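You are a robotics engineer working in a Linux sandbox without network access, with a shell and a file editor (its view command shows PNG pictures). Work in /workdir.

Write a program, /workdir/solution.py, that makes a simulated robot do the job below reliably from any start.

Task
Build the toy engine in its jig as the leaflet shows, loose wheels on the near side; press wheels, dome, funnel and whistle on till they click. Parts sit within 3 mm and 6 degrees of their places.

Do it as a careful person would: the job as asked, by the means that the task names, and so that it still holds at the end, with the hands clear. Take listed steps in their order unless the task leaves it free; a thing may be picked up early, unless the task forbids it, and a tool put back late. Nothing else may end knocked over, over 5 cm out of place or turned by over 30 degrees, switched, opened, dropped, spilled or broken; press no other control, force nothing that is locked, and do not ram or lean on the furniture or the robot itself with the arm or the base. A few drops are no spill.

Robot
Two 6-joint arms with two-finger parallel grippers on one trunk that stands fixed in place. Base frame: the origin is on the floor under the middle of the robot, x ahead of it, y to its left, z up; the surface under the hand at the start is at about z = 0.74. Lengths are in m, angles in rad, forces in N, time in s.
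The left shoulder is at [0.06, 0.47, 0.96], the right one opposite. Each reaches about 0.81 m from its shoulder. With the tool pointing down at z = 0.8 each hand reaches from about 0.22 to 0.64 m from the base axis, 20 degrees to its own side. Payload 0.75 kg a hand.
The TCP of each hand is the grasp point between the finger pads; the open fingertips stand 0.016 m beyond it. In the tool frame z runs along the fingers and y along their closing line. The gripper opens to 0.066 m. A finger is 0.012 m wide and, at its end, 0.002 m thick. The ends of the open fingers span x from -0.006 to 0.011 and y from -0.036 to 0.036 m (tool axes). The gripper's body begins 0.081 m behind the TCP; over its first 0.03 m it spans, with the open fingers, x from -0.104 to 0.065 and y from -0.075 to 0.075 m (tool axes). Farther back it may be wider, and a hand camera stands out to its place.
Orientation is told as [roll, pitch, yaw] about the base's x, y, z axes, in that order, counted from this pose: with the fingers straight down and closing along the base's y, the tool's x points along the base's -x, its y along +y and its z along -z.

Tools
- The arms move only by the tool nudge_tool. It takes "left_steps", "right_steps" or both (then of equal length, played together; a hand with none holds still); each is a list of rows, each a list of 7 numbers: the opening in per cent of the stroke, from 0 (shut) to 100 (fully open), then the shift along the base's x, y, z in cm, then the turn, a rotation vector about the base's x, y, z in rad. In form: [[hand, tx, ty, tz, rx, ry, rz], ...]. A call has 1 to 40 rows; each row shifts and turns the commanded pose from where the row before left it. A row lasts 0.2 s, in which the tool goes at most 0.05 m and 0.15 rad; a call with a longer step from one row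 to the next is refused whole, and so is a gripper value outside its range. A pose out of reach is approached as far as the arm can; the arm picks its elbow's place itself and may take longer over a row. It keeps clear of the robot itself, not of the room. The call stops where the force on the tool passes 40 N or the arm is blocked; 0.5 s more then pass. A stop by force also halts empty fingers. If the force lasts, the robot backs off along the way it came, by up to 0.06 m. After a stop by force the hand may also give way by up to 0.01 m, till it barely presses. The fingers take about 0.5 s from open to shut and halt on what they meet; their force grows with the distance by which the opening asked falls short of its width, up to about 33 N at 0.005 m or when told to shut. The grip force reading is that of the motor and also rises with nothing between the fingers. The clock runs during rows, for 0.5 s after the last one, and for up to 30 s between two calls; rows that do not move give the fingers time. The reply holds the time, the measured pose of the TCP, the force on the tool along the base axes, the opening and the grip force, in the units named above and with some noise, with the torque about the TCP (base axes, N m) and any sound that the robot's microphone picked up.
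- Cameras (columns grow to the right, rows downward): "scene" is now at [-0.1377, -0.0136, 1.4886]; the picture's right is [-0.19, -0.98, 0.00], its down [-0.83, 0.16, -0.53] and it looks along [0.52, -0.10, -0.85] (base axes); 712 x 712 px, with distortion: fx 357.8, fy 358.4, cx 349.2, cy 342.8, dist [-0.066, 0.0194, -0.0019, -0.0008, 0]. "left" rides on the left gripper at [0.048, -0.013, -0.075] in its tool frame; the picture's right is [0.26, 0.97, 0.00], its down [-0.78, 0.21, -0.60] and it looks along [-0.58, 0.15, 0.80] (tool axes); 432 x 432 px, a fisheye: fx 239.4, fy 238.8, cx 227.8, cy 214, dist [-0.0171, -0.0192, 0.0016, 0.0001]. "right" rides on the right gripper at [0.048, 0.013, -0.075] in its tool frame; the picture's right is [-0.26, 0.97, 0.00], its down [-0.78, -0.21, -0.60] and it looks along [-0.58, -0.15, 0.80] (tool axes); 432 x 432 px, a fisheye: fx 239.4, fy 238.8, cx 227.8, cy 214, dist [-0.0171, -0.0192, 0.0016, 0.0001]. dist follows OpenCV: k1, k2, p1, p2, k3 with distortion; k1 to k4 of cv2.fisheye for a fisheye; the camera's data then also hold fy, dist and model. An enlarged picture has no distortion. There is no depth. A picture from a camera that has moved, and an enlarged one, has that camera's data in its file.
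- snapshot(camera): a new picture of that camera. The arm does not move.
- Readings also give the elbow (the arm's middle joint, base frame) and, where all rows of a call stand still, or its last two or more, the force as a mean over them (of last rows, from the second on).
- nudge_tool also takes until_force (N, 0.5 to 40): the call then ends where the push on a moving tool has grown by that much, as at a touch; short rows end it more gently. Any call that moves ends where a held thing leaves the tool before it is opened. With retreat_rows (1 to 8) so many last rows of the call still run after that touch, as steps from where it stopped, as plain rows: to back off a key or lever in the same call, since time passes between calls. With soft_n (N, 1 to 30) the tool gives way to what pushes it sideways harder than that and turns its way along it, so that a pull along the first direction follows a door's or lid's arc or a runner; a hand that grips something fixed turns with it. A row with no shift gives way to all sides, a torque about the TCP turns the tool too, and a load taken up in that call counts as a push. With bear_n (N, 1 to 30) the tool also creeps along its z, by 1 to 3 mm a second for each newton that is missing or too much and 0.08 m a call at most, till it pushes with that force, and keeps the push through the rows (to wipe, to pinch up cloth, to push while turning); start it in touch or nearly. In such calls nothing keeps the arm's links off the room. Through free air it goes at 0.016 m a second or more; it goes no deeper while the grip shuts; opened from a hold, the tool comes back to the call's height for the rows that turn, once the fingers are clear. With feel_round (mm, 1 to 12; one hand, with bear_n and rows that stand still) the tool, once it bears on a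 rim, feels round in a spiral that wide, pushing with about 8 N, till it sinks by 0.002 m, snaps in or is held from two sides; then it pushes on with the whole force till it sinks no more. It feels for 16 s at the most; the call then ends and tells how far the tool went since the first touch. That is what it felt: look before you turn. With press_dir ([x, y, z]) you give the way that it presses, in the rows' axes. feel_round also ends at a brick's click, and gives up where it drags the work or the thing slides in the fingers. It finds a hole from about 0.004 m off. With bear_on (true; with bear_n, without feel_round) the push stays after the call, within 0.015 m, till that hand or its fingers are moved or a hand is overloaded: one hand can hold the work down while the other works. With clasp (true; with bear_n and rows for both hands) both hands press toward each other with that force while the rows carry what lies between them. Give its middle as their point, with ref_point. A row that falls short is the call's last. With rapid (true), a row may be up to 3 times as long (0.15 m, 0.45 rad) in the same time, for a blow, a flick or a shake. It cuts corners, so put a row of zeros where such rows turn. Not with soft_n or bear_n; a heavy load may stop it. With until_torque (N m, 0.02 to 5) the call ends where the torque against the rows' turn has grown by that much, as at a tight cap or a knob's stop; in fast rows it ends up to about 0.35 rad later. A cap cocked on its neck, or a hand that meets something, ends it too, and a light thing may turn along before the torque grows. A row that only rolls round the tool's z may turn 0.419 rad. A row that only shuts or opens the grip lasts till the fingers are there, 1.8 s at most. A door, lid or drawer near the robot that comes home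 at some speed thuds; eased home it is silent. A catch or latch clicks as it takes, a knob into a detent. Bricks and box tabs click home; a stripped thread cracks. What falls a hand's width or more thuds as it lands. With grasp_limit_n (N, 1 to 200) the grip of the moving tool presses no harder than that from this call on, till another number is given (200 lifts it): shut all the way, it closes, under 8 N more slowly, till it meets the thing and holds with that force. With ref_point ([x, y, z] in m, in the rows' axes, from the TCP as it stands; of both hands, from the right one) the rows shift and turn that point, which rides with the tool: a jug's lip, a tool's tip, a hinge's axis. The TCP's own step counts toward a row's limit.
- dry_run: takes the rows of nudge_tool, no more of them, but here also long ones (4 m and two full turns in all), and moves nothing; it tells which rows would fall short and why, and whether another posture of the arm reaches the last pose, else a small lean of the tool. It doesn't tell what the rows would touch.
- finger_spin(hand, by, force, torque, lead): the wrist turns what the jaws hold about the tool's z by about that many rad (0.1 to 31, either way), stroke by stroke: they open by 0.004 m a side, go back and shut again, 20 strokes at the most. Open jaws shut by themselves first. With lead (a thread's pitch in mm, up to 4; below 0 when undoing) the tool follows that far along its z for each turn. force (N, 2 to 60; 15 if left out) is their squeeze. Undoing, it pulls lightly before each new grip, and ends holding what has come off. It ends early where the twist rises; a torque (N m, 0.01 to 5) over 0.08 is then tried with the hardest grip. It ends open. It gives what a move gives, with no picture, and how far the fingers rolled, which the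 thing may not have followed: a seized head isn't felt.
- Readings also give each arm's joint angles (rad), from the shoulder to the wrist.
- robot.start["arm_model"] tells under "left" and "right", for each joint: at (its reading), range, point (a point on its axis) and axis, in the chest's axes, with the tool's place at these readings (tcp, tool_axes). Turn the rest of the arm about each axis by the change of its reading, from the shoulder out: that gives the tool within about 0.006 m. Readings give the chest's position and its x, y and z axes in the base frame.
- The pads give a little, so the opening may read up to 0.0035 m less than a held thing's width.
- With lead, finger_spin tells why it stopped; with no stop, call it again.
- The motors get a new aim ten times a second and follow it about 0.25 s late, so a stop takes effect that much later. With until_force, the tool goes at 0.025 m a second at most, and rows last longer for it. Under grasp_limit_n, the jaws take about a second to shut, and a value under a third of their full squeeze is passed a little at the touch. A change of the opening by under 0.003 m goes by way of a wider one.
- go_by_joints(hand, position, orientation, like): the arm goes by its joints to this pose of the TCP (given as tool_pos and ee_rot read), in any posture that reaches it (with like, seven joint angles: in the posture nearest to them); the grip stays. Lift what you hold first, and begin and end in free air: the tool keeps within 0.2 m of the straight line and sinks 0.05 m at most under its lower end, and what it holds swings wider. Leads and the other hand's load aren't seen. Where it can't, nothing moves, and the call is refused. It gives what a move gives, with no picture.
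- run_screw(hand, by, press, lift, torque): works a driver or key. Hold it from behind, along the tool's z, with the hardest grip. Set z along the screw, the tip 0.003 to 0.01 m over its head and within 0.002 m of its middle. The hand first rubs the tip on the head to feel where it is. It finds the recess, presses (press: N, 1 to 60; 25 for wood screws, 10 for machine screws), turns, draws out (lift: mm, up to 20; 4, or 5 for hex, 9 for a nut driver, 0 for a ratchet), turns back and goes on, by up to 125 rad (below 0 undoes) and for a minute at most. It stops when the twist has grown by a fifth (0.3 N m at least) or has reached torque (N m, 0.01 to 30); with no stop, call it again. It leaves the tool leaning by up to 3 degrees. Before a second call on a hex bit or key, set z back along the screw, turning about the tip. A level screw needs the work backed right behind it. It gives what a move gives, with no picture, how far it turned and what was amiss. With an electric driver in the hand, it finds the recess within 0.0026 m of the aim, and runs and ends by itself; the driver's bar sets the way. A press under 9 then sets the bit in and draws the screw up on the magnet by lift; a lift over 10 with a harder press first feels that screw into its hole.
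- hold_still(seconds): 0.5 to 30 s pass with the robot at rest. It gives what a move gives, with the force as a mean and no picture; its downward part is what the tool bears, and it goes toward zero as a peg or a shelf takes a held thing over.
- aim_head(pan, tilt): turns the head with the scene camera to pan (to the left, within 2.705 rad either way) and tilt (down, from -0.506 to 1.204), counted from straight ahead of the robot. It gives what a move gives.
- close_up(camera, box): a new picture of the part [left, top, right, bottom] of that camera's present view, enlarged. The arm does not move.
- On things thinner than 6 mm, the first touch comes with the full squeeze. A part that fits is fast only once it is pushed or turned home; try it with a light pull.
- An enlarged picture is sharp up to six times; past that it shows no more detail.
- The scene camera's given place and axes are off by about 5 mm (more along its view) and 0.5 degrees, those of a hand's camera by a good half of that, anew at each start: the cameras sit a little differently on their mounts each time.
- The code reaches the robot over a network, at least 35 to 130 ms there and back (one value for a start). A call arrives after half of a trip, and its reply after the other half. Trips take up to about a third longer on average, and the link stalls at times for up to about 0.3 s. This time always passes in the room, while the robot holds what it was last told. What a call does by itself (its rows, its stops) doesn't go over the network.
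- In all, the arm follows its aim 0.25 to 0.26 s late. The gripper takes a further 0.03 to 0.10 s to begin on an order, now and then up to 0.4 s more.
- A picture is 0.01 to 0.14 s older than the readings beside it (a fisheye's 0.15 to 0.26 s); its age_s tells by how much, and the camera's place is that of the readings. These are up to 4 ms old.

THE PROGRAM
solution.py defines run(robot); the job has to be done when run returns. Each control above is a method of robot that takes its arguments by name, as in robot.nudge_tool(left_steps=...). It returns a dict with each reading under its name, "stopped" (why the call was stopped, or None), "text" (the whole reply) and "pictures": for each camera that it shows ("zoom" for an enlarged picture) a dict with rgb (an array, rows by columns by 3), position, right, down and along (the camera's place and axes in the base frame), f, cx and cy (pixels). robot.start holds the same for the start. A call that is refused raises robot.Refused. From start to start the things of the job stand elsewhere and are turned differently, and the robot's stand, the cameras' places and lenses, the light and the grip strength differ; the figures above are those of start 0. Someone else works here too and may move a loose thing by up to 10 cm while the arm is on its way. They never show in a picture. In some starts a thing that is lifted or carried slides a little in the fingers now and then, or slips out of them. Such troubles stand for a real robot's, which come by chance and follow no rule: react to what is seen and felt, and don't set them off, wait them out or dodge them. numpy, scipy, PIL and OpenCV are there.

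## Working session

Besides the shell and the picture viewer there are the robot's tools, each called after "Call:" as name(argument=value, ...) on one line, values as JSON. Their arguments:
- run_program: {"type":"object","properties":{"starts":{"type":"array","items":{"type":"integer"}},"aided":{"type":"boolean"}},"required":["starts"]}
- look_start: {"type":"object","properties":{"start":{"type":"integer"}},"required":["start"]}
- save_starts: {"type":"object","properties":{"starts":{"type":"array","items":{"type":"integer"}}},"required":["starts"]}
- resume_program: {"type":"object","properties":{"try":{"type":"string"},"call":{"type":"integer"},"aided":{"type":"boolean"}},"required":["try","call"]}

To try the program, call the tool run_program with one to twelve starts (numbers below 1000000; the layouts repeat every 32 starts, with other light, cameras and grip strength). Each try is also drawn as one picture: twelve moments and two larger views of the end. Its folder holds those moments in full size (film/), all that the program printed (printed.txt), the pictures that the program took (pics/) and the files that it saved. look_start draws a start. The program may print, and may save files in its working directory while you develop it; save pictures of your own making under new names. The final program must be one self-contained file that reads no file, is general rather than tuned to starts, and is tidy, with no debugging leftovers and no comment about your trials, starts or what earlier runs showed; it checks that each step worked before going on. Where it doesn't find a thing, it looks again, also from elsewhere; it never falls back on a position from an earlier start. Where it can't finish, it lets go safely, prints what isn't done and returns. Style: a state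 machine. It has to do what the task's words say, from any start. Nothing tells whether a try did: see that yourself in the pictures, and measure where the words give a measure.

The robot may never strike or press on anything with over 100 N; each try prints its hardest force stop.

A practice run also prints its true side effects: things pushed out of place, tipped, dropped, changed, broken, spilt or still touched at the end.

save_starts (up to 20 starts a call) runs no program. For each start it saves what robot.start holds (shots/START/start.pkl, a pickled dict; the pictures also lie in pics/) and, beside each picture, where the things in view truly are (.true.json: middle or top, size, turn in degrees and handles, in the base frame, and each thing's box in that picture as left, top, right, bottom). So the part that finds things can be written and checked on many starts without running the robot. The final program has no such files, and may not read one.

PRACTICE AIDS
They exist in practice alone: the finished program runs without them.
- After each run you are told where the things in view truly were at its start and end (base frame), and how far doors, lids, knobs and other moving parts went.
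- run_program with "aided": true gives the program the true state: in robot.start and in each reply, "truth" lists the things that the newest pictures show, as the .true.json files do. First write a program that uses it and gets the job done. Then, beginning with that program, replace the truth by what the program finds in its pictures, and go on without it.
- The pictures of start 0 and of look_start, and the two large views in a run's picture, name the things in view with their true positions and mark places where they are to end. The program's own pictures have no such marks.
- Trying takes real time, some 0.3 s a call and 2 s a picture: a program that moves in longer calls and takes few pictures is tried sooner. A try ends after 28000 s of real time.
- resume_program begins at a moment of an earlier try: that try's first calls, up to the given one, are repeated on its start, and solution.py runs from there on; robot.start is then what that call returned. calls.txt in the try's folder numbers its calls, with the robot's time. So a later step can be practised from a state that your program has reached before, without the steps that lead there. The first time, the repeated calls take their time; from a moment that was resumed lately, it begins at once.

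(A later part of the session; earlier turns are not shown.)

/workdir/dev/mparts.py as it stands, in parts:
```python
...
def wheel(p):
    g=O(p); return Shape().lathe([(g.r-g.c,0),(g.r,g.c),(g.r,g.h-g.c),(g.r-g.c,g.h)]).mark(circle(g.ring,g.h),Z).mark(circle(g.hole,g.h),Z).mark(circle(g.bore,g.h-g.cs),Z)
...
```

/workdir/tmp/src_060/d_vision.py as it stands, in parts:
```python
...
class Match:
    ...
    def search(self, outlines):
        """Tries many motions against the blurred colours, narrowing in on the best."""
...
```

```bash
cd /workdir; cat dev/plan_test.py; cat dev/mk.py; cat dev/x_keep.py; cat tmp/th.py; ls runs | tail -15
```

```text
exec(open('/workdir/dev/lib.py').read())
def layouts():
    S,W=pickle.load(open('/workdir/tmp/col.pkl','rb')); W=dict(W)
    for f in sorted(glob.glob('/workdir/runs/*/world.pkl')): W[int(f.split('/')[-2].split('start')[1])%32]=pickle.load(open(f,'rb'))
    return W
def fake_arms(jig):
    cal=Calibration(jig[:3,3]); arms=[]
    for h in HANDS:
        a=Arm.__new__(Arm); a.hand=h; a.calibration=cal; a.q=a.goal=a.reach(PARKING[h]); arms.append(a)
    return arms
def world_of(st):
    W=layouts(); w=World(); w.jig=W[st][0]; w.leaflet=W[st][1]; w.things=[Thing(kind_of(n),p) for n,p in W[st][2]]; return w
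def lean(c): return round(np.degrees(np.arccos(-c.tool[2,2])))
def why(w,arms,t,step):
    pl=Planner(w,arms,w.bodies(t)); picks,fits=pl.fetches(t),pl.fits(step)
    return f'[at {t.middle[:2]} picks {np.isfinite(picks.bounds).sum()}/{len(picks.ranked(3))} fits {np.isfinite(fits.bounds).sum()}/{len(fits.ranked(3))}]'
def simulate(w,arms):
    out=[]
    for step in STEPS:
        if step.kind is KEEPER and step.y>0:
            for s in STEPS[3:6]:
                c=Planner(w,arms,w.fixtures()+w.loose()+[b for t in w.things if t.step and t.step.y!=s.y for b in t.bodies]+[Body(JIG,w.jig)]).pinches(s)
                out.append('PINCH NOPLAN' if c is None else f'pinch {c.arm.hand[0]}{lean(c)} {c.cost:.1f}')
        for n in range(12):
            c=[t for t in w.things if t.kind is step.kind and not t.step]
            if not c: out.append(step.kind.name+' none'); break
            t0=time.time(); ahead=plan_ahead(w,arms) if step in (STEPS[0],STEPS[11]) else None; p=ahead or plan_step(w,arms,step)
            if p is None or n==11: t=c[0]; out.append(f'{step} NOPLAN '+why(w,arms,t,step)); t.step=step; t.pose=w.jig@step.place; break
            t=p.thing
            if p.put is None:
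                out.append(f'{t.kind.name[:3]} {p.pick.arm.hand[0]}{lean(p.pick)} {p.pick.cost:.1f} DRAG {mm(p.stroke[:2]).round()} %.0fs'%(time.time()-t0)); t.pose=shifted(t.pose,p.stroke); t.relays+=1; continue
            out.append(f'{t.kind.name[:3]} {p.pick.arm.hand[0]}{lean(p.pick)}>{lean(p.put)} {p.pick.cost:.1f}+{p.put.cost:.1f}'+('' if p.step else f' RAKE {p.raked.kind.name} {mm(p.stroke[:2]).round()} dip {np.degrees(np.arcsin(min(1,abs(p.put.place[2,0])))):.0f}' if p.raked else ' AHEAD' if ahead else ' REL' if t.kind is step.kind else ' CLEAR')+(' %.0fs'%(time.time()-t0) if time.time()-t0>4 else ''))
            if p.step: t.step=step; t.pose=w.jig@step.place; break
            if p.raked:
                p.raked.pose=shifted(p.raked.pose,p.stroke)
                p.raked.relays+=1
            else: t.pose=p.put.place; t.relays+=1
    return out
if __name__=='__main__':
  t0=time.time(); print({k.name:len(grasps_of(k)) for k in KINDS},'%.1fs'%(time.time()-t0))
  for st in map(int,sys.argv[1:]):
    w=world_of(st); arms=fake_arms(w.jig); t0=time.time(); out=simulate(w,arms)
    print(st,w.jig[:2,3],'%.0fs'%(time.time()-t0),'rel',sum('REL' in o for o in out),'ahead',sum('AHEAD' in o for o in out),'clear',sum('CLEAR' in o for o in out),'; '.join(o for o in out if 'NOPLAN' in o or 'RAKE' in o or 'DRAG' in o or 'CLEAR' in o or 'AHEAD' in o or 'none' in o or max(map(float,__import__('re').findall(r'\d+\.\d',o)))>3.5) if os.environ.get('Q') else '; '.join(out),flush=True)
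"""mk.py [halt] [keep] [stop=N] [resume=run/call] [x=file]"""
import sys,glob
a=dict((x.split('=',1)+[''])[:2] for x in sys.argv[1:])
s=''.join(open(f).read() for f in sorted(glob.glob('/workdir/src/*.py')))
if 'clean' not in a:
    s+='\nKEEP=%r\n'%('keep' in a)+open('/workdir/dev/dbg.py').read()
    if 'halt' in a: s+='HALT[0]=%s\n'%(a['halt'] or 1)
    if 'trace' in a: s+='TRACE[0]=True\n'
    if 'stop' in a: s+=f'STOP[0]=lambda job,name: name=="choose" and job.world.next_step is not None and STEPS.index(job.world.next_step)>={a["stop"]} and ({a["stop"]}<6 or not job.world.unsecured())\n'
    if 'resume' in a: r,c=a['resume'].split('/'); s+=f'RESUME[0]="/workdir/runs/{r}/s{int(c):04d}.pkl"\n'
    for x in a.get('x','').split(',') if 'x' in a else (): s+=open('/workdir/dev/'+x).read()
open('/workdir/solution.py','w').write(s.rstrip('\n')+'\n'); compile(s,'solution.py','exec'); print(len(s.splitlines()),'lines')
_hf=Hands.fit; _once=[0]
def _fit(s,step,choice):
    if step is STEPS[8] and not _once[0] and _calls[0]%3:
        _once[0]=1; a,c=step.aside,step.catches; step.aside=X*5*MM*(1 if _calls[0]%3==1 else -1); P('MISPLACE',mm(step.aside)); low=s.lower
        def lower(step,target,point):
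            low(step,target,point); return -s.load.arm.miss(target,point)[2]<17.2*MM
        s.lower=lower
        try: return _hf(s,step,choice)
        finally: step.aside=a; del s.lower
    return _hf(s,step,choice)
Hands.fit=_fit
import glob,re,sys
rows=[]
for f in sorted(sum((glob.glob(f'/workdir/runs/{r}_*/o.txt') for r in sys.argv[1:]),[])):
    cur=None
    for l in open(f):
        if 'PLAN' in l and '] wheel' in l and 'FIT' in l: cur=dict(run=f.split('/')[-2][1:].replace('_start','/'),y=l.split('at ')[1].split()[0],arm=l.split(' lean')[0].split()[-1][0],b=[],tilt='',hole=[])
        elif cur is None: continue
        elif m:=re.search(r'axle v.*tilt (\S+)',l): cur['tilt']=cur['tilt'] or m[1]
        elif m:=re.search(r'bore v\d+ (\S+)/\d+ hole (\S+) .*wheel \[(.*?)\]',l):
            p=list(map(float,m[3].split())); cur['hole'].append(float(m[2]))
            cur['b'].append((p,float(m[1])))
        elif 'TROUBLE' in l or re.search('locate wheel.*True',l) and cur['b']:
            b=[x for x in cur['b'] if x[0][2]<-1.5][-1:]+[x for x in cur['b'] if x[0][2]>=-1.5]
            if b: print('BAD' if 'TROUBLE' in l else 'ok ',cur['run'],cur['y'],cur['arm'],'t'+cur['tilt'],'h%.0f'%(100*max(cur['hole'])),' '.join('%.0f:%02.0f'%(p[2],100*s) for p,s in b),l.split('mm')[-1].strip()[:16] if 'TROUBLE' in l else '')
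            cur=None
059_start33
059_start40
059_start8
060_start31
060_start32
060_start33
060_start34
060_start36
060_start39
060_start40
060_start42
060_start57
060_start59
060_start63
060_start8
```

```bash
cd /workdir; grep -l MISPLACE runs/060_*/o.txt; for s in 59 42; do echo == $s; grep -A28 MISPLACE runs/060_start$s/o.txt | cut -c1-170 | grep -v -E 'engine v|held keeper' | head -30; done; cat dev/dbg.py
```

```text
runs/060_start32/o.txt
runs/060_start33/o.txt
runs/060_start36/o.txt
runs/060_start39/o.txt
runs/060_start42/o.txt
runs/060_start59/o.txt
== 59
1412 MISPLACE [-5. -0. -0.]
1413   held v221 1.00 n 53 1.00  [ -1.4  -0.3   0.3  10.4 -10.4  -4.6] gap 38.9
1421   held v222 0.60 n 27 0.60  [0. 0. 0. 0. 0. 0.] gap 38.9
1423   held v223 0.62 n 26 0.62  [0. 0. 0. 0. 0. 0.] gap 38.9
1424   adv True n 1 end 21.5 miss [  0.9  -0.2 -20.8  -4.4  -2.   -1.9] lag [-1.7  1.2 -1. ]
1426   settle n 3 [-0.  -1.   0.6 -6.3 -2.6 -0.8]
1430   adv False n 5 end 14.0 miss [ -0.8  -1.  -16.9  -6.7   5.6   1.5] lag [0.8 0.8 3.8]
1431   bear [-0.  -0.  -3.5] moved [0.1 0.3 0.1] F [2.5, 3.0, 6.5]
1436   adv False n 3 end 9.5 miss [ -0.3  -2.1 -12.8  -9.   -6.6   1.8] lag [ 0.5  1.3 10.3]
1439   adv False n 3 end 9.5 miss [ -1.3  -2.1 -12.9 -12.7  -3.7   0.7] lag [1.  1.2 9.1]
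1444   adv False n 4 end 9.5 miss [ -3.1  -2.4 -12.1 -19.8   3.2   2.4] lag [ 2.4  1.7 11.3]
1448   gap 61.6 -> 62.2
1449 INSPECT call 1058 real 1537
1449 TRUE the keeper at -52 mm [(array([-2., -3.,  7.]), 23, -91.0)]
1450   locate keeper v224 0.52/24 False [0. 0. 0. 0. 0. 0.]
1450   locate keeper v224 0.72/25 True [-0.6  0.3 10.4  0.   0.   0. ]
1450 PRESS call 1060 real 1539
1463   settle n 3 [-0.  -0.7 -0.9  1.7  6.7 -4.5]
1468   adv False n 7 end -5.0 miss [ -3.3  -1.4  -8.5 -13.5  19.3   1.1] lag [3.6 0.6 5.5]
1468   poke the keeper at -52 mm ('right', 37, np.float64(8.5))
1474 PRESS call 1079 real 1558
1483   settle n 3 [-1.2  0.8 -0.8  2.9 -2.2 -4.2]
1484   adv False n 2 end -5.0 miss [-7.   4.  -6.3 -1.6  6.2  4.8] lag [ 7.9 -4.7  6.5]
1484   poke the keeper at -52 mm ('right', 36, np.float64(6.3))
== 42
1197 MISPLACE [-5. -0. -0.]
1198   held v165 1.00 n 55 1.00  [ -1.3   0.3   0.4  -7.7 -23.3   0.4] gap 39.0
1206   held v166 0.70 n 23 0.70  [0. 0. 0. 0. 0. 0.] gap 39.0
1208   held v167 0.60 n 26 0.60  [0. 0. 0. 0. 0. 0.] gap 39.0
1209   adv True n 1 end 21.5 miss [  0.9  -0.3 -20.9  -1.1  -0.2  -3.9] lag [-1.6  0.2 -0.6]
1211   settle n 3 [-0.1 -0.1 -0.3 -0.7  0.2  1.3]
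1215   adv False n 5 end 14.0 miss [ -0.2  -0.6 -16.9  -4.3   4.8   0.1] lag [0.6 0.1 7.1]
1216   bear [-0.  -0.  -3.5] moved [ 0.4  0.7 -0.3] F [5.9, 4.6, -2.0]
1219   adv True n 1 end 14.0 miss [  0.1  -1.5 -14.1  -6.6  10.3  11.4] lag [ 0.4 -0.1  0. ]
1221   adv False n 3 end 9.5 miss [ -0.7  -2.6 -11.6 -11.6  14.1   2. ] lag [1.3 1.3 9.6]
1225   adv False n 4 end 9.5 miss [ -1.8  -2.6 -11.  -22.3  24.9   4.5] lag [2.  0.9 9.5]
1228   adv False n 2 end 9.5 miss [ -2.4  -2.7 -11.3 -27.1  30.5   8.1] lag [ 0.5 -0.1  3.4]
1230   gap 59.0 -> 59.4
1232 INSPECT call 1065 real 1323
1232 TRUE the keeper at -52 mm [(array([ 1., -3.,  7.]), 24, -90.0)]
1233   locate keeper v168 0.60/23 False [0. 0. 0. 0. 0. 0.]
1233   locate keeper v168 0.55/26 False [0. 0. 0. 0. 0. 0.]
1233 TROUBLE the keeper at -52 mm does not show in its place
1233 RECOVER call 1067 real 1325
1233 SURVEY call 1067 real 1325
1240   locate keeper v170 0.40/95 False [0. 0. 0. 0. 0. 0.]
1240   locate keeper v170 0.76/127 False [0. 0. 0. 0. 0. 0.]
1261   locate keeper v172 0.46/58 False [0. 0. 0. 0. 0. 0.]
1261   locate keeper v172 0.40/64 False [0. 0. 0. 0. 0. 0.]

import pickle,time,sys,traceback,os,io
from PIL import Image
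np.set_printoptions(precision=2,suppress=True,linewidth=200)
_out=open('o.txt','w'); _n=[0]; _J=[None]; _calls=[0]; _t0=time.time()
def P(*a): print('%4.0f'%(_J[0].link.readings.get('clock',0) if _J[0] else 0),*a,file=_out,flush=True)
def mm(v): return np.round(np.asarray(v)*1e3,1)
_vi=View.__init__
def _view(self,p): _vi(self,p); self.rgb=np.asarray(p['rgb']); self.picture=p; _n[0]+=1; self.number=_n[0]
View.__init__=_view
_mi=Match.__init__; _last=[None]; _all=[]
def _match(self,views,bodies,hiders,pivot,spread,plain=False):
    _mi(self,views,bodies,hiders,pivot,spread,plain); v=views[0]; _last[0]=self; _all.append(self.score)
    if v.fingers or bodies[0].colour!='white' and len(views)==1 and spread.shape[1] in (3,5) and abs(spread[2]).max()>0:
        o=Outline(v,bodies,hiders,self.motion); v.drawn=getattr(v,'drawn',[])+[(v.project(apply(self.motion,o.points)),o.rim,self.score)]
        s=648/v.rgb.shape[1]; im=cv2.resize(v.rgb,None,fx=s,fy=s,interpolation=cv2.INTER_CUBIC)
        for k,(uv,rim,sc) in enumerate(v.drawn[-4:]):
            col=[(0,255,0),(255,0,255),(0,255,255),(255,255,0)][k%4]
            for u,w in uv: cv2.circle(im,(int(((u+.5)*s-.5)*16),int(((w+.5)*s-.5)*16)),11,col,-1,cv2.LINE_AA,4)
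            cv2.putText(im,'%.2f'%sc,(5,60+20*k),0,.6,col,2)
        Image.fromarray(im).save('v%03d.jpg'%v.number,quality=85)
Match.__init__=_match
def wrapm(cls,name,after):
    f=getattr(cls,name)
    def g(self,*a,**k):
        pre=after.__defaults__[0](self,*a,**k) if after.__defaults__ else None
        r=f(self,*a,**k); after(self,r,a,k,*([pre] if after.__defaults__ else [])); return r
    setattr(cls,name,g)
def sc(): m=_last[0]; return 'v%d %.2f/%d'%(m.views[0].number,m.score,m.count)
wrapm(Eyes,'sight_engine',lambda s,r,a,k: P('  engine',sc(),'none' if r is None else mm(apply(r,s.world.jig[:3,3]+Z*.07)-s.world.jig[:3,3]-Z*.07)))
wrapm(Eyes,'locate',lambda s,r,a,k,pre=lambda s,v,t,*a,**k:t.pose: P('  locate',a[1].kind.name,sc(),bool(r),mm(difference(a[1].pose,pre))))
wrapm(Eyes,'sight_held',lambda s,r,a,k,pre=lambda s,v,l,*a,**k:(l.taken,len(_all)): P('  held v%d'%a[0].number,' '.join('%.2f'%m for m in _all[pre[1]:]),'n',_last[0].count,'%.2f'%r,'SLID' if a[1].taken is not pre[0] else '',mm(difference(inv(a[1].hold),inv(pre[0]))),'gap',mm(a[1].arm.gap)))
wrapm(Eyes,'sight_axle',lambda s,r,a,k: P('  axle',sc(),bool(r),'tip',mm(apply(inv(s.world.jig)@a[1].pose,Z*.066)),'tilt %.1f'%np.degrees(np.arcsin(a[1].pose[2,2]))))
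wrapm(Eyes,'sight_through_wheel',lambda s,r,a,k: P('  bore',sc(),'hole %.2f'%_all[-2],bool(r[0]),bool(r[1]),'tip in wheel',mm(apply(inv(a[0].place)@a[1].pose,Z*.066)),'in jig',mm(apply(inv(s.world.jig)@a[1].pose,Z*.066))))
wrapm(Eyes,'search',lambda s,r,a,k: P('  search v%d'%a[0].number,[(t.kind.name,mm(t.middle).round()) for t in r]))
wrapm(Eyes,'survey',lambda s,r,a,k: (P('  survey missing',[x.name for x in s.world.missing()],'fallen',[(t.kind.name,mm(t.middle).round()) for t in s.world.loose_things() if not t.upright]),
   os.path.exists('world.pkl') or pickle.dump((s.world.jig,s.world.leaflet,[(t.kind.name,t.pose) for t in s.world.things]),open('world.pkl','wb'))))
wrapm(Arm,'advance',lambda s,r,a,k,pre=lambda *a,**k:_calls[0]: _calls[0]>pre and P('  adv',r,'n',_calls[0]-pre,'end',mm(a[3]),'miss',mm(s.miss(a[0],a[1])),'lag',mm(s.tool[:3,3]-s.calibration.tool(s.hand,s.goal)[:3,3])))
wrapm(Arm,'settle',lambda s,r,a,k,pre=lambda *a,**k:_calls[0]: P('  settle n',_calls[0]-pre,mm(s.miss(a[0],a[2]))))
wrapm(Arm,'bear',lambda s,r,a,k,pre=lambda s,f,p:apply(s.tool,p): norm(a[0])>0 and P('  bear',a[0],'moved',mm(apply(s.tool,a[1])-pre),'F',s.link.readings[s.hand+'_force']))
wrapm(Arm,'set_gap',lambda s,r,a,k: P('  gap',mm(a[0]),'->',mm(s.gap)))
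_lc=Link.call
def _call(self,control,**a):
    try: r=_lc(self,control,**a)
    finally: _calls[0]+=1
    if KEEP:
        rec=dict(r,pictures={c:dict(p,rgb=cv2.imencode('.png',np.asarray(p['rgb']))[1]) for c,p in (r.get('pictures') or {}).items()}); rec.pop('arm_model',0)
        with open('replies.pkl','ab') as f: pickle.dump((_calls[0],control,rec),f)
    extra=[l for l in r['text'].splitlines() if not l.startswith(('clock','left_','right_','chest','head','left joints allow','right joints allow'))]
    if control not in ('snapshot','close_up') and extra: P('  #%d'%_calls[0],control,' | '.join(extra)[:260])
    return r
Link.call=_call
_shared={}
def _refs():
    d={('kind',k.name):k for k in {s.kind for s in STEPS}}; d.update({('step',i):s for i,s in enumerate(STEPS)}); return d
class _Pk(pickle.Pickler):
    def persistent_id(s,o):
        if o is s.robot: return 'robot'
        if isinstance(o,Kind): return ('kind',o.name)
        if isinstance(o,Step): return ('step',STEPS.index(o))
        if isinstance(o,type) and globals().get(o.__name__) is o and o.__module__==Job.__module__: return ('class',o.__name__)
def save(job,state):
    keep={k:job.link.readings.pop(k) for k in ('pictures','truth','arm_model') if k in job.link.readings}
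    with open('s%04d.pkl'%_calls[0],'wb') as f: p=_Pk(f); p.robot=job.link.robot; p.dump((job,state,_calls[0],_n[0]))
    job.link.readings.update(keep)
def restore(robot,path):
    u=type('U',(pickle.Unpickler,),dict(persistent_load=lambda s,k: robot if k=='robot' else globals()[k[1]] if k[0]=='class' else _refs()[tuple(k)]))(open(path,'rb'))
    job,state,_calls[0],_n[0]=u.load(); job.link.readings.update(robot.start); _J[0]=job; return job,state
def lean(c): return round(np.degrees(np.arccos(-c.tool[2,2])))
def true(job,name='',near=None):
    t=job.link.readings.get('truth',[]); t=t.get('things',[]) if isinstance(t,dict) else t
    return [(x['name'][-8:],x['centre'],x.get('tilt'),x.get('yaw')) for x in t if name in x['name'] and (near is None or norm(np.array(x['centre'])-near)<.05)]
_base=[0]; STOP=[lambda job,name:False]; HALT=[False]
class Halt(Exception): pass
def _state(name):
    f=getattr(Job,name)
    def g(self):
        _J[0]=self
        if name in ('choose','fit','press','recover','pick'): save(self,name)
        if STOP[0](self,name) or HALT[0] and name=='recover' and sum(self.setbacks.values())>=_base[0]+HALT[0]: raise Halt()
        P(name.upper(),'call',_calls[0],'real %.0f'%(time.time()-_t0)) if name!='choose' else 0
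        t=time.time()
        try: r=f(self)
        except Trouble as e: P('TROUBLE',e); raise
        if name=='choose' and r==self.drag:
            p=self.plan; P(f'PLAN s{_calls[0]} [{self.world.next_step}] {p.thing.kind.name} at {mm(p.thing.middle[:2]).round()} {p.pick.arm.hand} lean {lean(p.pick)} cost {p.cost:.1f} DRAG {mm(p.stroke[:2]).round()}','%.0fs'%(time.time()-t))
        if name=='choose' and r in (self.pick,self.verify):
            p=self.plan; P(f'PLAN s{_calls[0]} [{self.world.next_step}] {p.thing.kind.name} at {mm(p.thing.middle[:2]).round()} {p.pick.arm.hand} lean {lean(p.pick)}>{lean(p.put)} w {mm(p.pick.grasp.width)} cost {p.pick.cost:.1f}+{p.put.cost:.1f}','FIT' if p.step else f'RAKE {p.raked.kind.name} {mm(p.stroke[:2]).round()}' if p.raked else f'to {mm(p.put.place[:2,3]).round()}','%.0fs'%(time.time()-t))
        return r
    setattr(Job,name,g)
for _s in [k for k,v in vars(Job).items() if callable(v) and v.__code__.co_argcount==1 and k not in('unpressed','unfinished')]: _state(_s)
RESUME=[None]
def run(robot):
    try:
        if RESUME[0]: job,state=restore(robot,RESUME[0]); state=getattr(job,state); _base[0]=sum(job.setbacks.values())
        else: job=Job(robot); state=job.start
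        job.run(state)
    except Halt: P('HALT')
    except Exception: P(traceback.format_exc()); print('CRASH')
    P('END calls',_calls[0],'views',_n[0],'real %.0f'%(time.time()-_t0),'cpu %.0f'%time.process_time())
TRACE=[False]
def _tr(s,r,a,k):
    if TRACE[0] and k:
        J=inv(_J[0].world.jig); t=s.tool; g=s.calibration.tool(s.hand,s.goal); am=s.calibration.tool(s.hand,s.aim+sag_and_friction(s.hand,s.goal)[0])
        print('      f%d'%_calls[0],'pads',mm(apply(J@t,PADS)),'lag',mm(apply(t,PADS)-apply(g,PADS)),'dq',mm(s.q-s.goal).round(),'sides',s.sides.astype(int),'F',s.link.readings[s.hand+'_force'],'gap',mm(s.gap),file=_out,flush=True)
wrapm(Arm,'follow',_tr)
wrapm(Hands,'poke',lambda s,r,a,k: P('  poke',a[0].step,None if r is None else (s.out.hand,round(np.degrees(np.arccos(-s.out.tool[2,2]))),mm(r))))
wrapm(Hands,'examine',lambda s,r,a,k: P('  examine',a[0].step or a[0].kind.name,bool(r)))
wrapm(Hands,'squeeze',lambda s,r,a,k: P('  squeeze',r))
wrapm(Hands,'drag',lambda s,r,a,k,pre=lambda s,p:(p.thing.middle,true(_J[0],p.thing.kind.name.split()[-1],p.thing.middle)): P('  DRAGGED',r,a[0].thing.kind.name,'touch',mm(a[0].pick.place[:3,3]-pre[0]).round(),'stroke',mm(a[0].stroke[:2]).round(),'hand',mm(a[0].thing.middle-pre[0]).round(),pre[1],[x for x in true(_J[0],a[0].thing.kind.name.split()[-1]) if norm(np.array(x[1])-pre[0]-a[0].stroke/2)<.03+norm(a[0].stroke)/2]))
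```

```bash
cd /workdir; cat src/e_arm.py | sed -n 150,328p
```

```text
    """The robot, with its latest readings and the sounds heard since they were last asked for."""

    def __init__(self, robot):
        self.robot, self.readings, self.sounds = robot, dict(robot.start), []

    def call(self, control, **arguments):
        try:
            reply = getattr(self.robot, control)(**arguments)
        except self.robot.Refused as refusal:
            raise Trouble(f"{control} was refused: {refusal}") from refusal
        self.readings.update(reply)
        self.sounds += [line for line in reply["text"].splitlines() if line.startswith("heard")]
        return reply

    def clicked(self):
        sounds, self.sounds = self.sounds, []
        return any(word in sound for sound in sounds for word in ("snap", "click"))


def tolerance(x, y, z, turn):
    """Tolerances from millimetres along the axes and an angle about each."""
    return np.array([x * MM, y * MM, z * MM, turn, turn, turn])


class Arm:
    """Moves one hand along true poses in the world, making up for its joints' sag and friction.

    goal is where the joints are being steered to, and aim is what the motors are told for that."""

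    def __init__(self, link, hand, calibration):
        self.link, self.hand, self.calibration = link, hand, calibration
        self.opening, self.sides = FULL_GAP, np.zeros(6)
        self.read()
        self.anchor()

    def read(self):
        """Takes the joints' angles from their own coarse readings and from the finer pose of the tool."""
        readings = self.link.readings
        angles = np.array(readings[self.hand + "_joint angles"])[[0, 1, 3, 4, 5, 6]] * JOINT_SIGNS[self.hand]
        roll, pitch, yaw = readings[self.hand + "_ee_rot"]
        tool = pose(readings[self.hand + "_tool_pos"], about_z(yaw) @ about_y(pitch) @ rot(X * roll) @ DOWN)
        weights = np.repeat([6.0, 0.5], 3)
        rows = np.r_[jacobian(self.hand, angles) * weights[:, None], np.eye(6)]
        miss = np.r_[difference(tool, forward(self.hand, angles)) * weights, np.zeros(6)]
        self.q = angles + np.linalg.lstsq(rows, miss, rcond=None)[0]
        self.gap = readings[self.hand + "_finger_gap"]

    def anchor(self):
        """Infers the motors' aim from where the joints have come to rest in free air."""
        sag, friction = sag_and_friction(self.hand, self.q)
        self.goal, self.aim = self.q, self.q - sag + self.sides * friction

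    @property
    def tool(self):
        return self.calibration.tool(self.hand, self.q)

    def reach(self, tools):
        """The joint angles for tool poses; NaN where they are out of range."""
        q = self.calibration.joints(self.hand, tools)
        return np.where(((q > JOINT_RANGE[0]) & (q < JOINT_RANGE[1])).all(-1, keepdims=True), q, np.nan)

    def follow(self, path, **options):
        """Goes through the joint angles of a path, a row each."""
        if not np.isfinite(path).all():
            raise Trouble(f"a pose is out of the {self.hand} arm's reach")
        rows = []
        for q in path:
            turning = ((q - self.goal) * self.sides > 0) | (np.abs(q - self.goal) > 0.001)
            self.sides, self.goal = np.where(turning, np.sign(q - self.goal), self.sides), np.where(turning, q, self.goal)
            sag, friction = sag_and_friction(self.hand, self.goal)
            before, self.aim = self.aim, self.goal - sag + self.sides * friction
            step = difference(forward(self.hand, self.aim), forward(self.hand, before))
            count = int(max(norm(step[:3]) / 0.048, norm(step[3:]) / 0.145)) + 1
            rows += [[100 * float(np.clip(self.opening / FULL_GAP, 0, 1))] + (step * (100, 100, 100, 1, 1, 1) / count).tolist()] * count
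        for first_row in range(0, len(rows), 40):
            reply = self.link.call("nudge_tool", **{self.hand + "_steps": rows[first_row:first_row + 40]}, **options)
            self.read()
            if reply["stopped"]:
                self.sides = np.zeros(6)
                self.anchor()
                raise Trouble(f"the {self.hand} arm was stopped: {reply['stopped']}")

    def swing(self, goal):
        """Moves through free air, straight through the joints' angles, easing in and out."""
        self.anchor()
        path = np.linspace(self.q, goal, 17)
        poses = [forward(self.hand, q) for q in path]
        steps = np.array([difference(b, a) for a, b in zip(poses, poses[1:])])
        rows = np.r_[0, np.cumsum(np.linalg.norm(steps / np.repeat([0.032, 0.11], 3), axis=1))]
        marks = np.r_[0.4, np.arange(1.2, rows[-1] - 1.0, 1.0), rows[-1] - np.array([1.0, 0.4, 0.1, 0])]
        marks = np.unique(marks.clip(min(0.1, rows[-1]), rows[-1]))
        self.follow(np.stack([np.interp(marks, rows, column) for column in path.T], 1))

    def glide(self, target, stride=0.015):
        """Takes the tool straight to a pose through free air, easing in at the end."""
        self.anchor()
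        step = difference(target, self.tool)
        count = int(np.ceil(max(norm(step[:3]) / stride, norm(step[3:]) / 0.08, 1e-6)))
        shares = np.arange(1, count + 1) / count if count < 3 else np.r_[np.arange(1, count), count - 0.3, count] / count
        self.follow(self.calibration.joints(self.hand, np.array([stepped(self.tool, step * share) for share in shares])), soft_n=30)

    def shift(self, vector, stride=0.015):
        self.glide(shifted(self.tool, vector), stride)

    def miss(self, target, point):
        """How far a point of the tool has to shift, and the tool to turn, to get to the target."""
        return difference(target @ pose(point), self.tool @ pose(point))

    def steer(self, miss, point, tolerances, onward=np.zeros(3)):
        """Takes away a miss while going onward. A joint that has to turn back for the miss is used the least."""
        slopes = jacobian(self.hand, self.q, point)
        stride, scaled, doubts = np.linalg.solve(slopes, np.r_[onward, 0, 0, 0]), slopes / tolerances[:, None], np.full(6, 0.008)
        for _ in range(2):
            step = stride + np.linalg.solve(scaled.T @ scaled + np.diag(doubts ** -2.0), scaled.T @ (miss / tolerances))
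            doubts = np.where((step * self.sides < 0) & (np.abs(stride) < 0.002), REVERSAL_DOUBTS, 0.008)
        self.follow(np.linspace(self.goal, self.goal + step, 2 + int(norm(onward) / 0.005))[1:], soft_n=30)

    def lag(self, point):
        """How far a point of the tool is from where it is being steered to."""
        return self.miss(self.calibration.tool(self.hand, self.goal), point)[:3]

    def settle(self, target, tolerances, point=np.zeros(3), tries=6):
        """Corrects the tool's pose till each part of its miss is within the tolerances."""
        for _ in range(tries):
            miss = self.miss(target, point)
            excess = np.abs(miss / tolerances).max()
            held_up = norm(self.lag(point)) > 8 * MM
            if excess < 1 or held_up and norm(miss[:3]) < 3 * MM:
                return
            if held_up:
                raise Trouble(f"something holds the {self.hand} hand up")
            self.steer(miss, point, tolerances * 0.5 / max(1, excess / 2))

    def advance(self, target, point, way, end, stride, patience, gain=0.7):
        """Goes along a way till the target is no farther than end. Tells whether nothing held the tool up.

        It steers back to the line by a share of its miss; while something slows the tool, just its goal is kept on the line.
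        It gives up once the tool has fallen behind by patience, which presses with about a newton a millimetre."""
        behind, miss, lag = 0.0, self.miss(target, point), self.lag(point)
        while (left := miss[:3] @ way) > end + 0.4 * MM:
            onward, aside = min(stride, max(left - end, 1 * MM)), miss if behind < 1 * MM else np.r_[miss[:3] - lag, 0, 0, 0]
            self.steer((aside - np.r_[way * (aside[:3] @ way), 0, 0, 0]) * gain, point, tolerance(0.3, 0.3, 0.3, 0.004), way * onward)
            miss, lag = self.miss(target, point), self.lag(point)
            lost = onward - (left - miss[:3] @ way)
            behind = behind + lost if lost > 0.3 * onward else 0.0
            if behind > (patience if lag @ way > 0.7 * patience else 3 * patience) or norm(np.cross(lag, way)) > 7 * MM:
                return False
        return True

    def loaded(self, q, force, point):
        """Where to steer the joints so that, in a posture, a point of the tool presses with a force on what it rests against."""
        return q + COMPLIANCE * (jacobian(self.hand, q, point)[:3].T @ force)

    def bear(self, force, point):
        self.follow(np.linspace(self.goal, self.loaded(self.q, force, point), 4)[1:], soft_n=30)

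    def wipe(self, tools, force, point):
        """Goes through some poses while a point of the tool presses with a force."""
        self.follow([self.loaded(q, force, point) for q in self.calibration.joints(self.hand, np.array(tools))], soft_n=30)

    def rub(self, point, stroke):
        """Slides a point of the tool to and fro while it bears on a rim. Tells whether it has sunk in."""
        level = apply(self.tool, point)[2]
        self.bear(-Z * 3.5, point)
        for side in [1] * 3 + [-1] * 6 + [1] * 7:
            self.steer(np.zeros(6), point, tolerance(1, 1, 1, 0.01), stroke * side)
            if apply(self.tool, point)[2] < level - 1.3 * MM:
                self.relax()
                return True
        return False

    def relax(self):
        self.bear(np.zeros(3), np.zeros(3))

    def set_gap(self, opening, grip=200):
        self.opening = opening
        self.follow([self.goal] * 4, grasp_limit_n=grip)
```

```bash
cd /workdir; python3 tmp/th.py 055 056 060 | awk '{print $1,$2,$3,$4,$5,$6}' | sort -k6.2n | head -12; echo; python3 tmp/th.py 055 056 060 | grep BAD | cut -c1-150;  python3 tmp/th.py 055 056 060 | wc -l; python3 tmp/th.py 055 056 060 | awk '{print $1,$5}' | sort -k2.2n | tail -12 | tr '\n' ' '
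```

```text
BAD 55/16 +52 l t3.0 h87
BAD 55/23 -52 r t4.3 h99
BAD 55/26 +52 r t3.7 h92
BAD 56/28 +52 l t5.8 h87
BAD 56/38 +0 l t2.5 h72
BAD 60/31 +0 l t3.8 h87
BAD 60/31 +52 l t8.1 h83
BAD 60/8 +52 l t8.6 h83
BAD 60/8 +52 r t1.9 h29
BAD 60/8 +52 r t3.9 h29
ok 55/16 +0 r t3.3 h95
ok 55/16 +52 l t3.1 h86

BAD 55/16 +52 l t3.0 h87 -3:42 has missed its a
BAD 55/23 -52 r t4.3 h99 -2:22 does not show
BAD 55/26 +52 r t3.7 h92 -2:53 has missed its a
BAD 56/28 +52 l t5.8 h87 -2:10 -1:10 does not show
BAD 56/38 +0 l t2.5 h72 -2:68 has missed its a
BAD 60/31 +0 l t3.8 h87 -2:48 has missed its a
BAD 60/31 +52 l t8.1 h83 -3:65 2:30 5:36 6:33 8:32 does not show in
BAD 60/8 +52 l t8.6 h83 -2:58 2:31 4:40 6:39 8:39 does not show in
BAD 60/8 +52 r t1.9 h29 -3:19 1:21 4:08 7:06 9:08 does not show in
BAD 60/8 +52 r t3.9 h29 -3:35 4:10 6:10 8:06 does not show in
111
ok t5.0 ok t5.1 ok t5.3 ok t5.4 ok t5.5 ok t5.6 ok t5.8 ok t5.8 ok t6.0 ok t6.3 ok t6.6 ok t6.7 
```

```bash
cd /workdir; python3 tmp/th.py 055 056 060 | awk '{print substr($6,2)}' | sort -n | head -8 | tr '\n' ' '; grep -n -E 'axle v|PLAN.*(wheel|axle)|TROUBLE|TRUE the (axle|wheel)|poke' runs/060_start31/o.txt | cut -c1-150 | head -60
```

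```text
29 29 69 71 72 73 74 75 19: 159 PLAN s79 [the axle at +52 mm] footplate at [ 257. -161.] right lean 28>28 w 58.0 cost 3.7+1.2 to [ 616. -368.] 24s
31: 212 PLAN s109 [the axle at +52 mm] buffer beam at [639.  34.] left lean 42>42 w 16.0 cost 2.5+2.0 to [256. 132.] 3s
41: 253 TROUBLE the left arm was stopped: stopped in row 6 (left hand): the force on the tool passed its limit at 56 N (the readings are from after th
44: 254 TROUBLE the left arm was stopped: stopped in row 3 (left hand): the force on the tool passed its limit at 56 N (the readings are from after th
68: 284 PLAN s155 [the axle at +52 mm] axle at [520. 406.] left lean 45>45 w 8.0 cost 1.0+1.2 FIT 2s
73: 296   locate axle v40 0.96/33 True [-0.7 -3.8  0.2  0.   0.   0. ]
76: 298   locate axle v41 0.97/49 True [ 0.2  0.  -0.2  0.   0.   0. ]
147: 340 TRUE the axle at +52 mm [(array([-7., -6.,  1.]), 88, -88.0)]
150: 341   axle v48 0.79/104 True tip [-33.6  53.2  34.7] tilt 2.3
151: 341 PLAN s205 [the axle at +0 mm] axle at [492. 254.] left lean 45>45 w 8.0 cost 1.0+1.2 FIT 2s
157: 353   locate axle v49 1.00/34 True [-0.2 -1.7 -0.5  0.   0.   0. ]
160: 356   locate axle v50 0.97/52 True [-0.3 -0.3  0.4  0.   0.   0. ]
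290: 430 TRUE the axle at +0 mm [(array([-7., -6.,  1.]), 88, 88.0)]
293: 431   axle v59 0.80/103 True tip [-33.5   1.3  34.6] tilt 2.2
294: 431 PLAN s294 [the axle at -52 mm] axle at [552.  33.] right lean 45>45 w 8.0 cost 1.1+1.2 FIT 1s
301: 450   locate axle v60 0.95/42 True [-1.5 -0.8  0.2  0.   0.   0. ]
304: 453   locate axle v61 0.94/52 True [ 0.2 -0.6  0.3  0.   0.   0. ]
387: 501 TRUE the axle at -52 mm [(array([-7., -7.,  1.]), 88, -91.0)]
390: 502   axle v68 0.69/108 True tip [-33.8 -52.7  34.5] tilt 1.9
391: 502 PLAN s354 [the wheel at +0 mm] roof at [364. -53.] left lean 12>12 w 58.0 cost 0.2+0.1 to [576. 382.] 1s
429: 549 PLAN s384 [the wheel at +0 mm] wheel at [377. 340.] left lean 36>54 w 44.0 cost 0.6+2.0 FIT 1s
455: 578   axle v77 0.72/463 True tip [-32.9   0.1  35.6] tilt 3.8
487: 599 TROUBLE the wheel at +0 mm has missed its axle
528: 648 AX #470 30/2/85 28/0/90 28/1/88 ['push_flush', 'poke', 'advance']
531: 650 AX #472 30/3/84 28/0/91 28/1/88 ['push_flush', 'poke', 'advance']
533: 650   poke the axle at +0 mm ('right', 12, np.float64(-1.3))
545: 663   axle v98 0.96/96 True tip [-35.4  -0.7  34.4] tilt 0.6
551: 674   axle v100 0.98/61 True tip [-31.6  52.1  41. ] tilt 7.6
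557: 685   axle v102 0.95/84 True tip [-34.8 -51.9  36.2] tilt 2.9
562: 694 PLAN s499 [the wheel at +0 mm] wheel at [332. 236.] left lean 36>54 w 44.0 cost 0.6+2.0 FIT 1s
588: 725   axle v114 0.68/453 True tip [-34.9  -0.2  33.4] tilt 0.6
633: 755 TRUE the wheel at +0 mm [(array([-7., -8.,  0.]), 90, -90.0)]
637: 756 PLAN s565 [the wheel at +52 mm] wheel at [375. 139.] left lean 36>55 w 44.0 cost 0.7+2.8 FIT 1s
665: 788   axle v138 0.75/270 True tip [-31.1  52.7  41.2] tilt 8.1
703: 811 TRUE the wheel at +52 mm [(array([-29.,  -3., -27.]), 180, 156.0)]
708: 812 TROUBLE the wheel at +52 mm does not show in its place
738: 861   axle v161 0.14/68 False tip [-34.  52.  33.] tilt 0.0
745: 878   axle v163 0.23/96 False tip [-34.  52.  33.] tilt 0.0
753: 898   axle v165 0.93/81 True tip [-33.5 -52.3  39.3] tilt 5.8
758: 907 PLAN s670 [the axle at +52 mm] axle at [484.   2.] left lean 45>45 w 8.0 cost 1.1+1.2 FIT 1s
764: 921   locate axle v173 0.83/39 True [-0.6 -1.8 -0.4  0.   0.   0. ]
767: 923   locate axle v174 0.87/48 True [-0.2  0.2 -0.6  0.   0.   0. ]
893: 996 TRUE the axle at +52 mm [(array([-7., -8.,  1.]), 88, -93.0)]
896: 997   axle v183 0.79/104 True tip [-33.8  51.8  34.8] tilt 2.5
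897: 997 PLAN s757 [the wheel at +52 mm] wheel at [385.  13.] left lean 36>55 w 44.0 cost 2.0+2.9 FIT 1s
923:1032   axle v188 0.75/372 True tip [-33.6  52.5  34.6] tilt 2.6
969:1059 TRUE the wheel at +52 mm [(array([-6., -8.,  0.]), 90, 90.0)]
973:1060 PLAN s821 [the wheel at -52 mm] wheel at [479. 204.] left lean 45>45 w 44.0 cost 1.0+1.2 to [ 276. -168.] 1s
1008:1104 PLAN s848 [the wheel at -52 mm] wheel at [ 278. -170.] right lean 36>54 w 44.0 cost 0.6+3.5 FIT 0s
1037:1143   axle v216 0.66/410 True tip [-32.4 -52.3  37.7] tilt 5.5
1078:1170 TRUE the wheel at -52 mm [(array([-7., -7., -1.]), 90, 91.0)]
1097:1186 AX #926 32/0/90 29/0/90 31/0/90 ['push_flush', 'poke', 'advance']
1099:1187 AX #927 32/0/90 28/0/90 31/0/90 ['push_flush', 'poke', 'advance']
1101:1188 AX #928 31/0/90 28/0/91 31/0/90 ['push_flush', 'poke', 'advance']
1103:1188   poke the axle at +0 mm ('right', 12, np.float64(-1.0))
1181:1244 AX #970 32/0/90 31/0/90 30/0/90 ['push_flush', 'poke', 'advance']
1183:1245 AX #971 31/0/90 31/0/90 28/0/90 ['push_flush', 'poke', 'advance']
1185:1246 AX #972 31/0/91 31/0/91 28/0/91 ['push_flush', 'poke', 'advance']
1187:1246   poke the axle at -52 mm ('right', 1, np.float64(-1.1))
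1273:1301 AX #1015 31/0/90 31/0/90 30/0/90 ['push_flush', 'poke', 'advance']
```

```bash
cd /workdir; cat > tmp/th2.py <<'E'
import glob,re,sys
for f in sorted(sum((glob.glob(f'/workdir/runs/{r}_*/o.txt') for r in sys.argv[1:]),[])):
    cur=None
    for l in open(f):
        if 'PLAN' in l and '] wheel' in l and 'FIT' in l: cur=[]
        elif cur is None: continue
        elif m:=re.search(r'bore v\d+ (\S+)/\d+ hole (\S+) .*wheel \[(.*?)\]',l): cur.append((float(m[3].split()[2]),float(m[2])))
        elif 'TROUBLE' in l or re.search('locate wheel.*True',l) and cur:
            if cur and min(h for d,h in cur)<0.55: print(f.split('/')[-2],'BAD' if 'TROUBLE' in l else 'ok',cur)
            cur=None
E
python3 tmp/th2.py 055 056 060
```

```text
060_start8 BAD [(-9.4, 0.29), (-5.4, 0.26), (-2.9, 0.27), (1.4, 0.28), (4.3, 0.26), (7.0, 0.26), (9.1, 0.28)]
060_start8 BAD [(-9.1, 0.27), (-6.4, 0.28), (-3.0, 0.29), (3.9, 0.28), (6.0, 0.29), (8.2, 0.28)]
```

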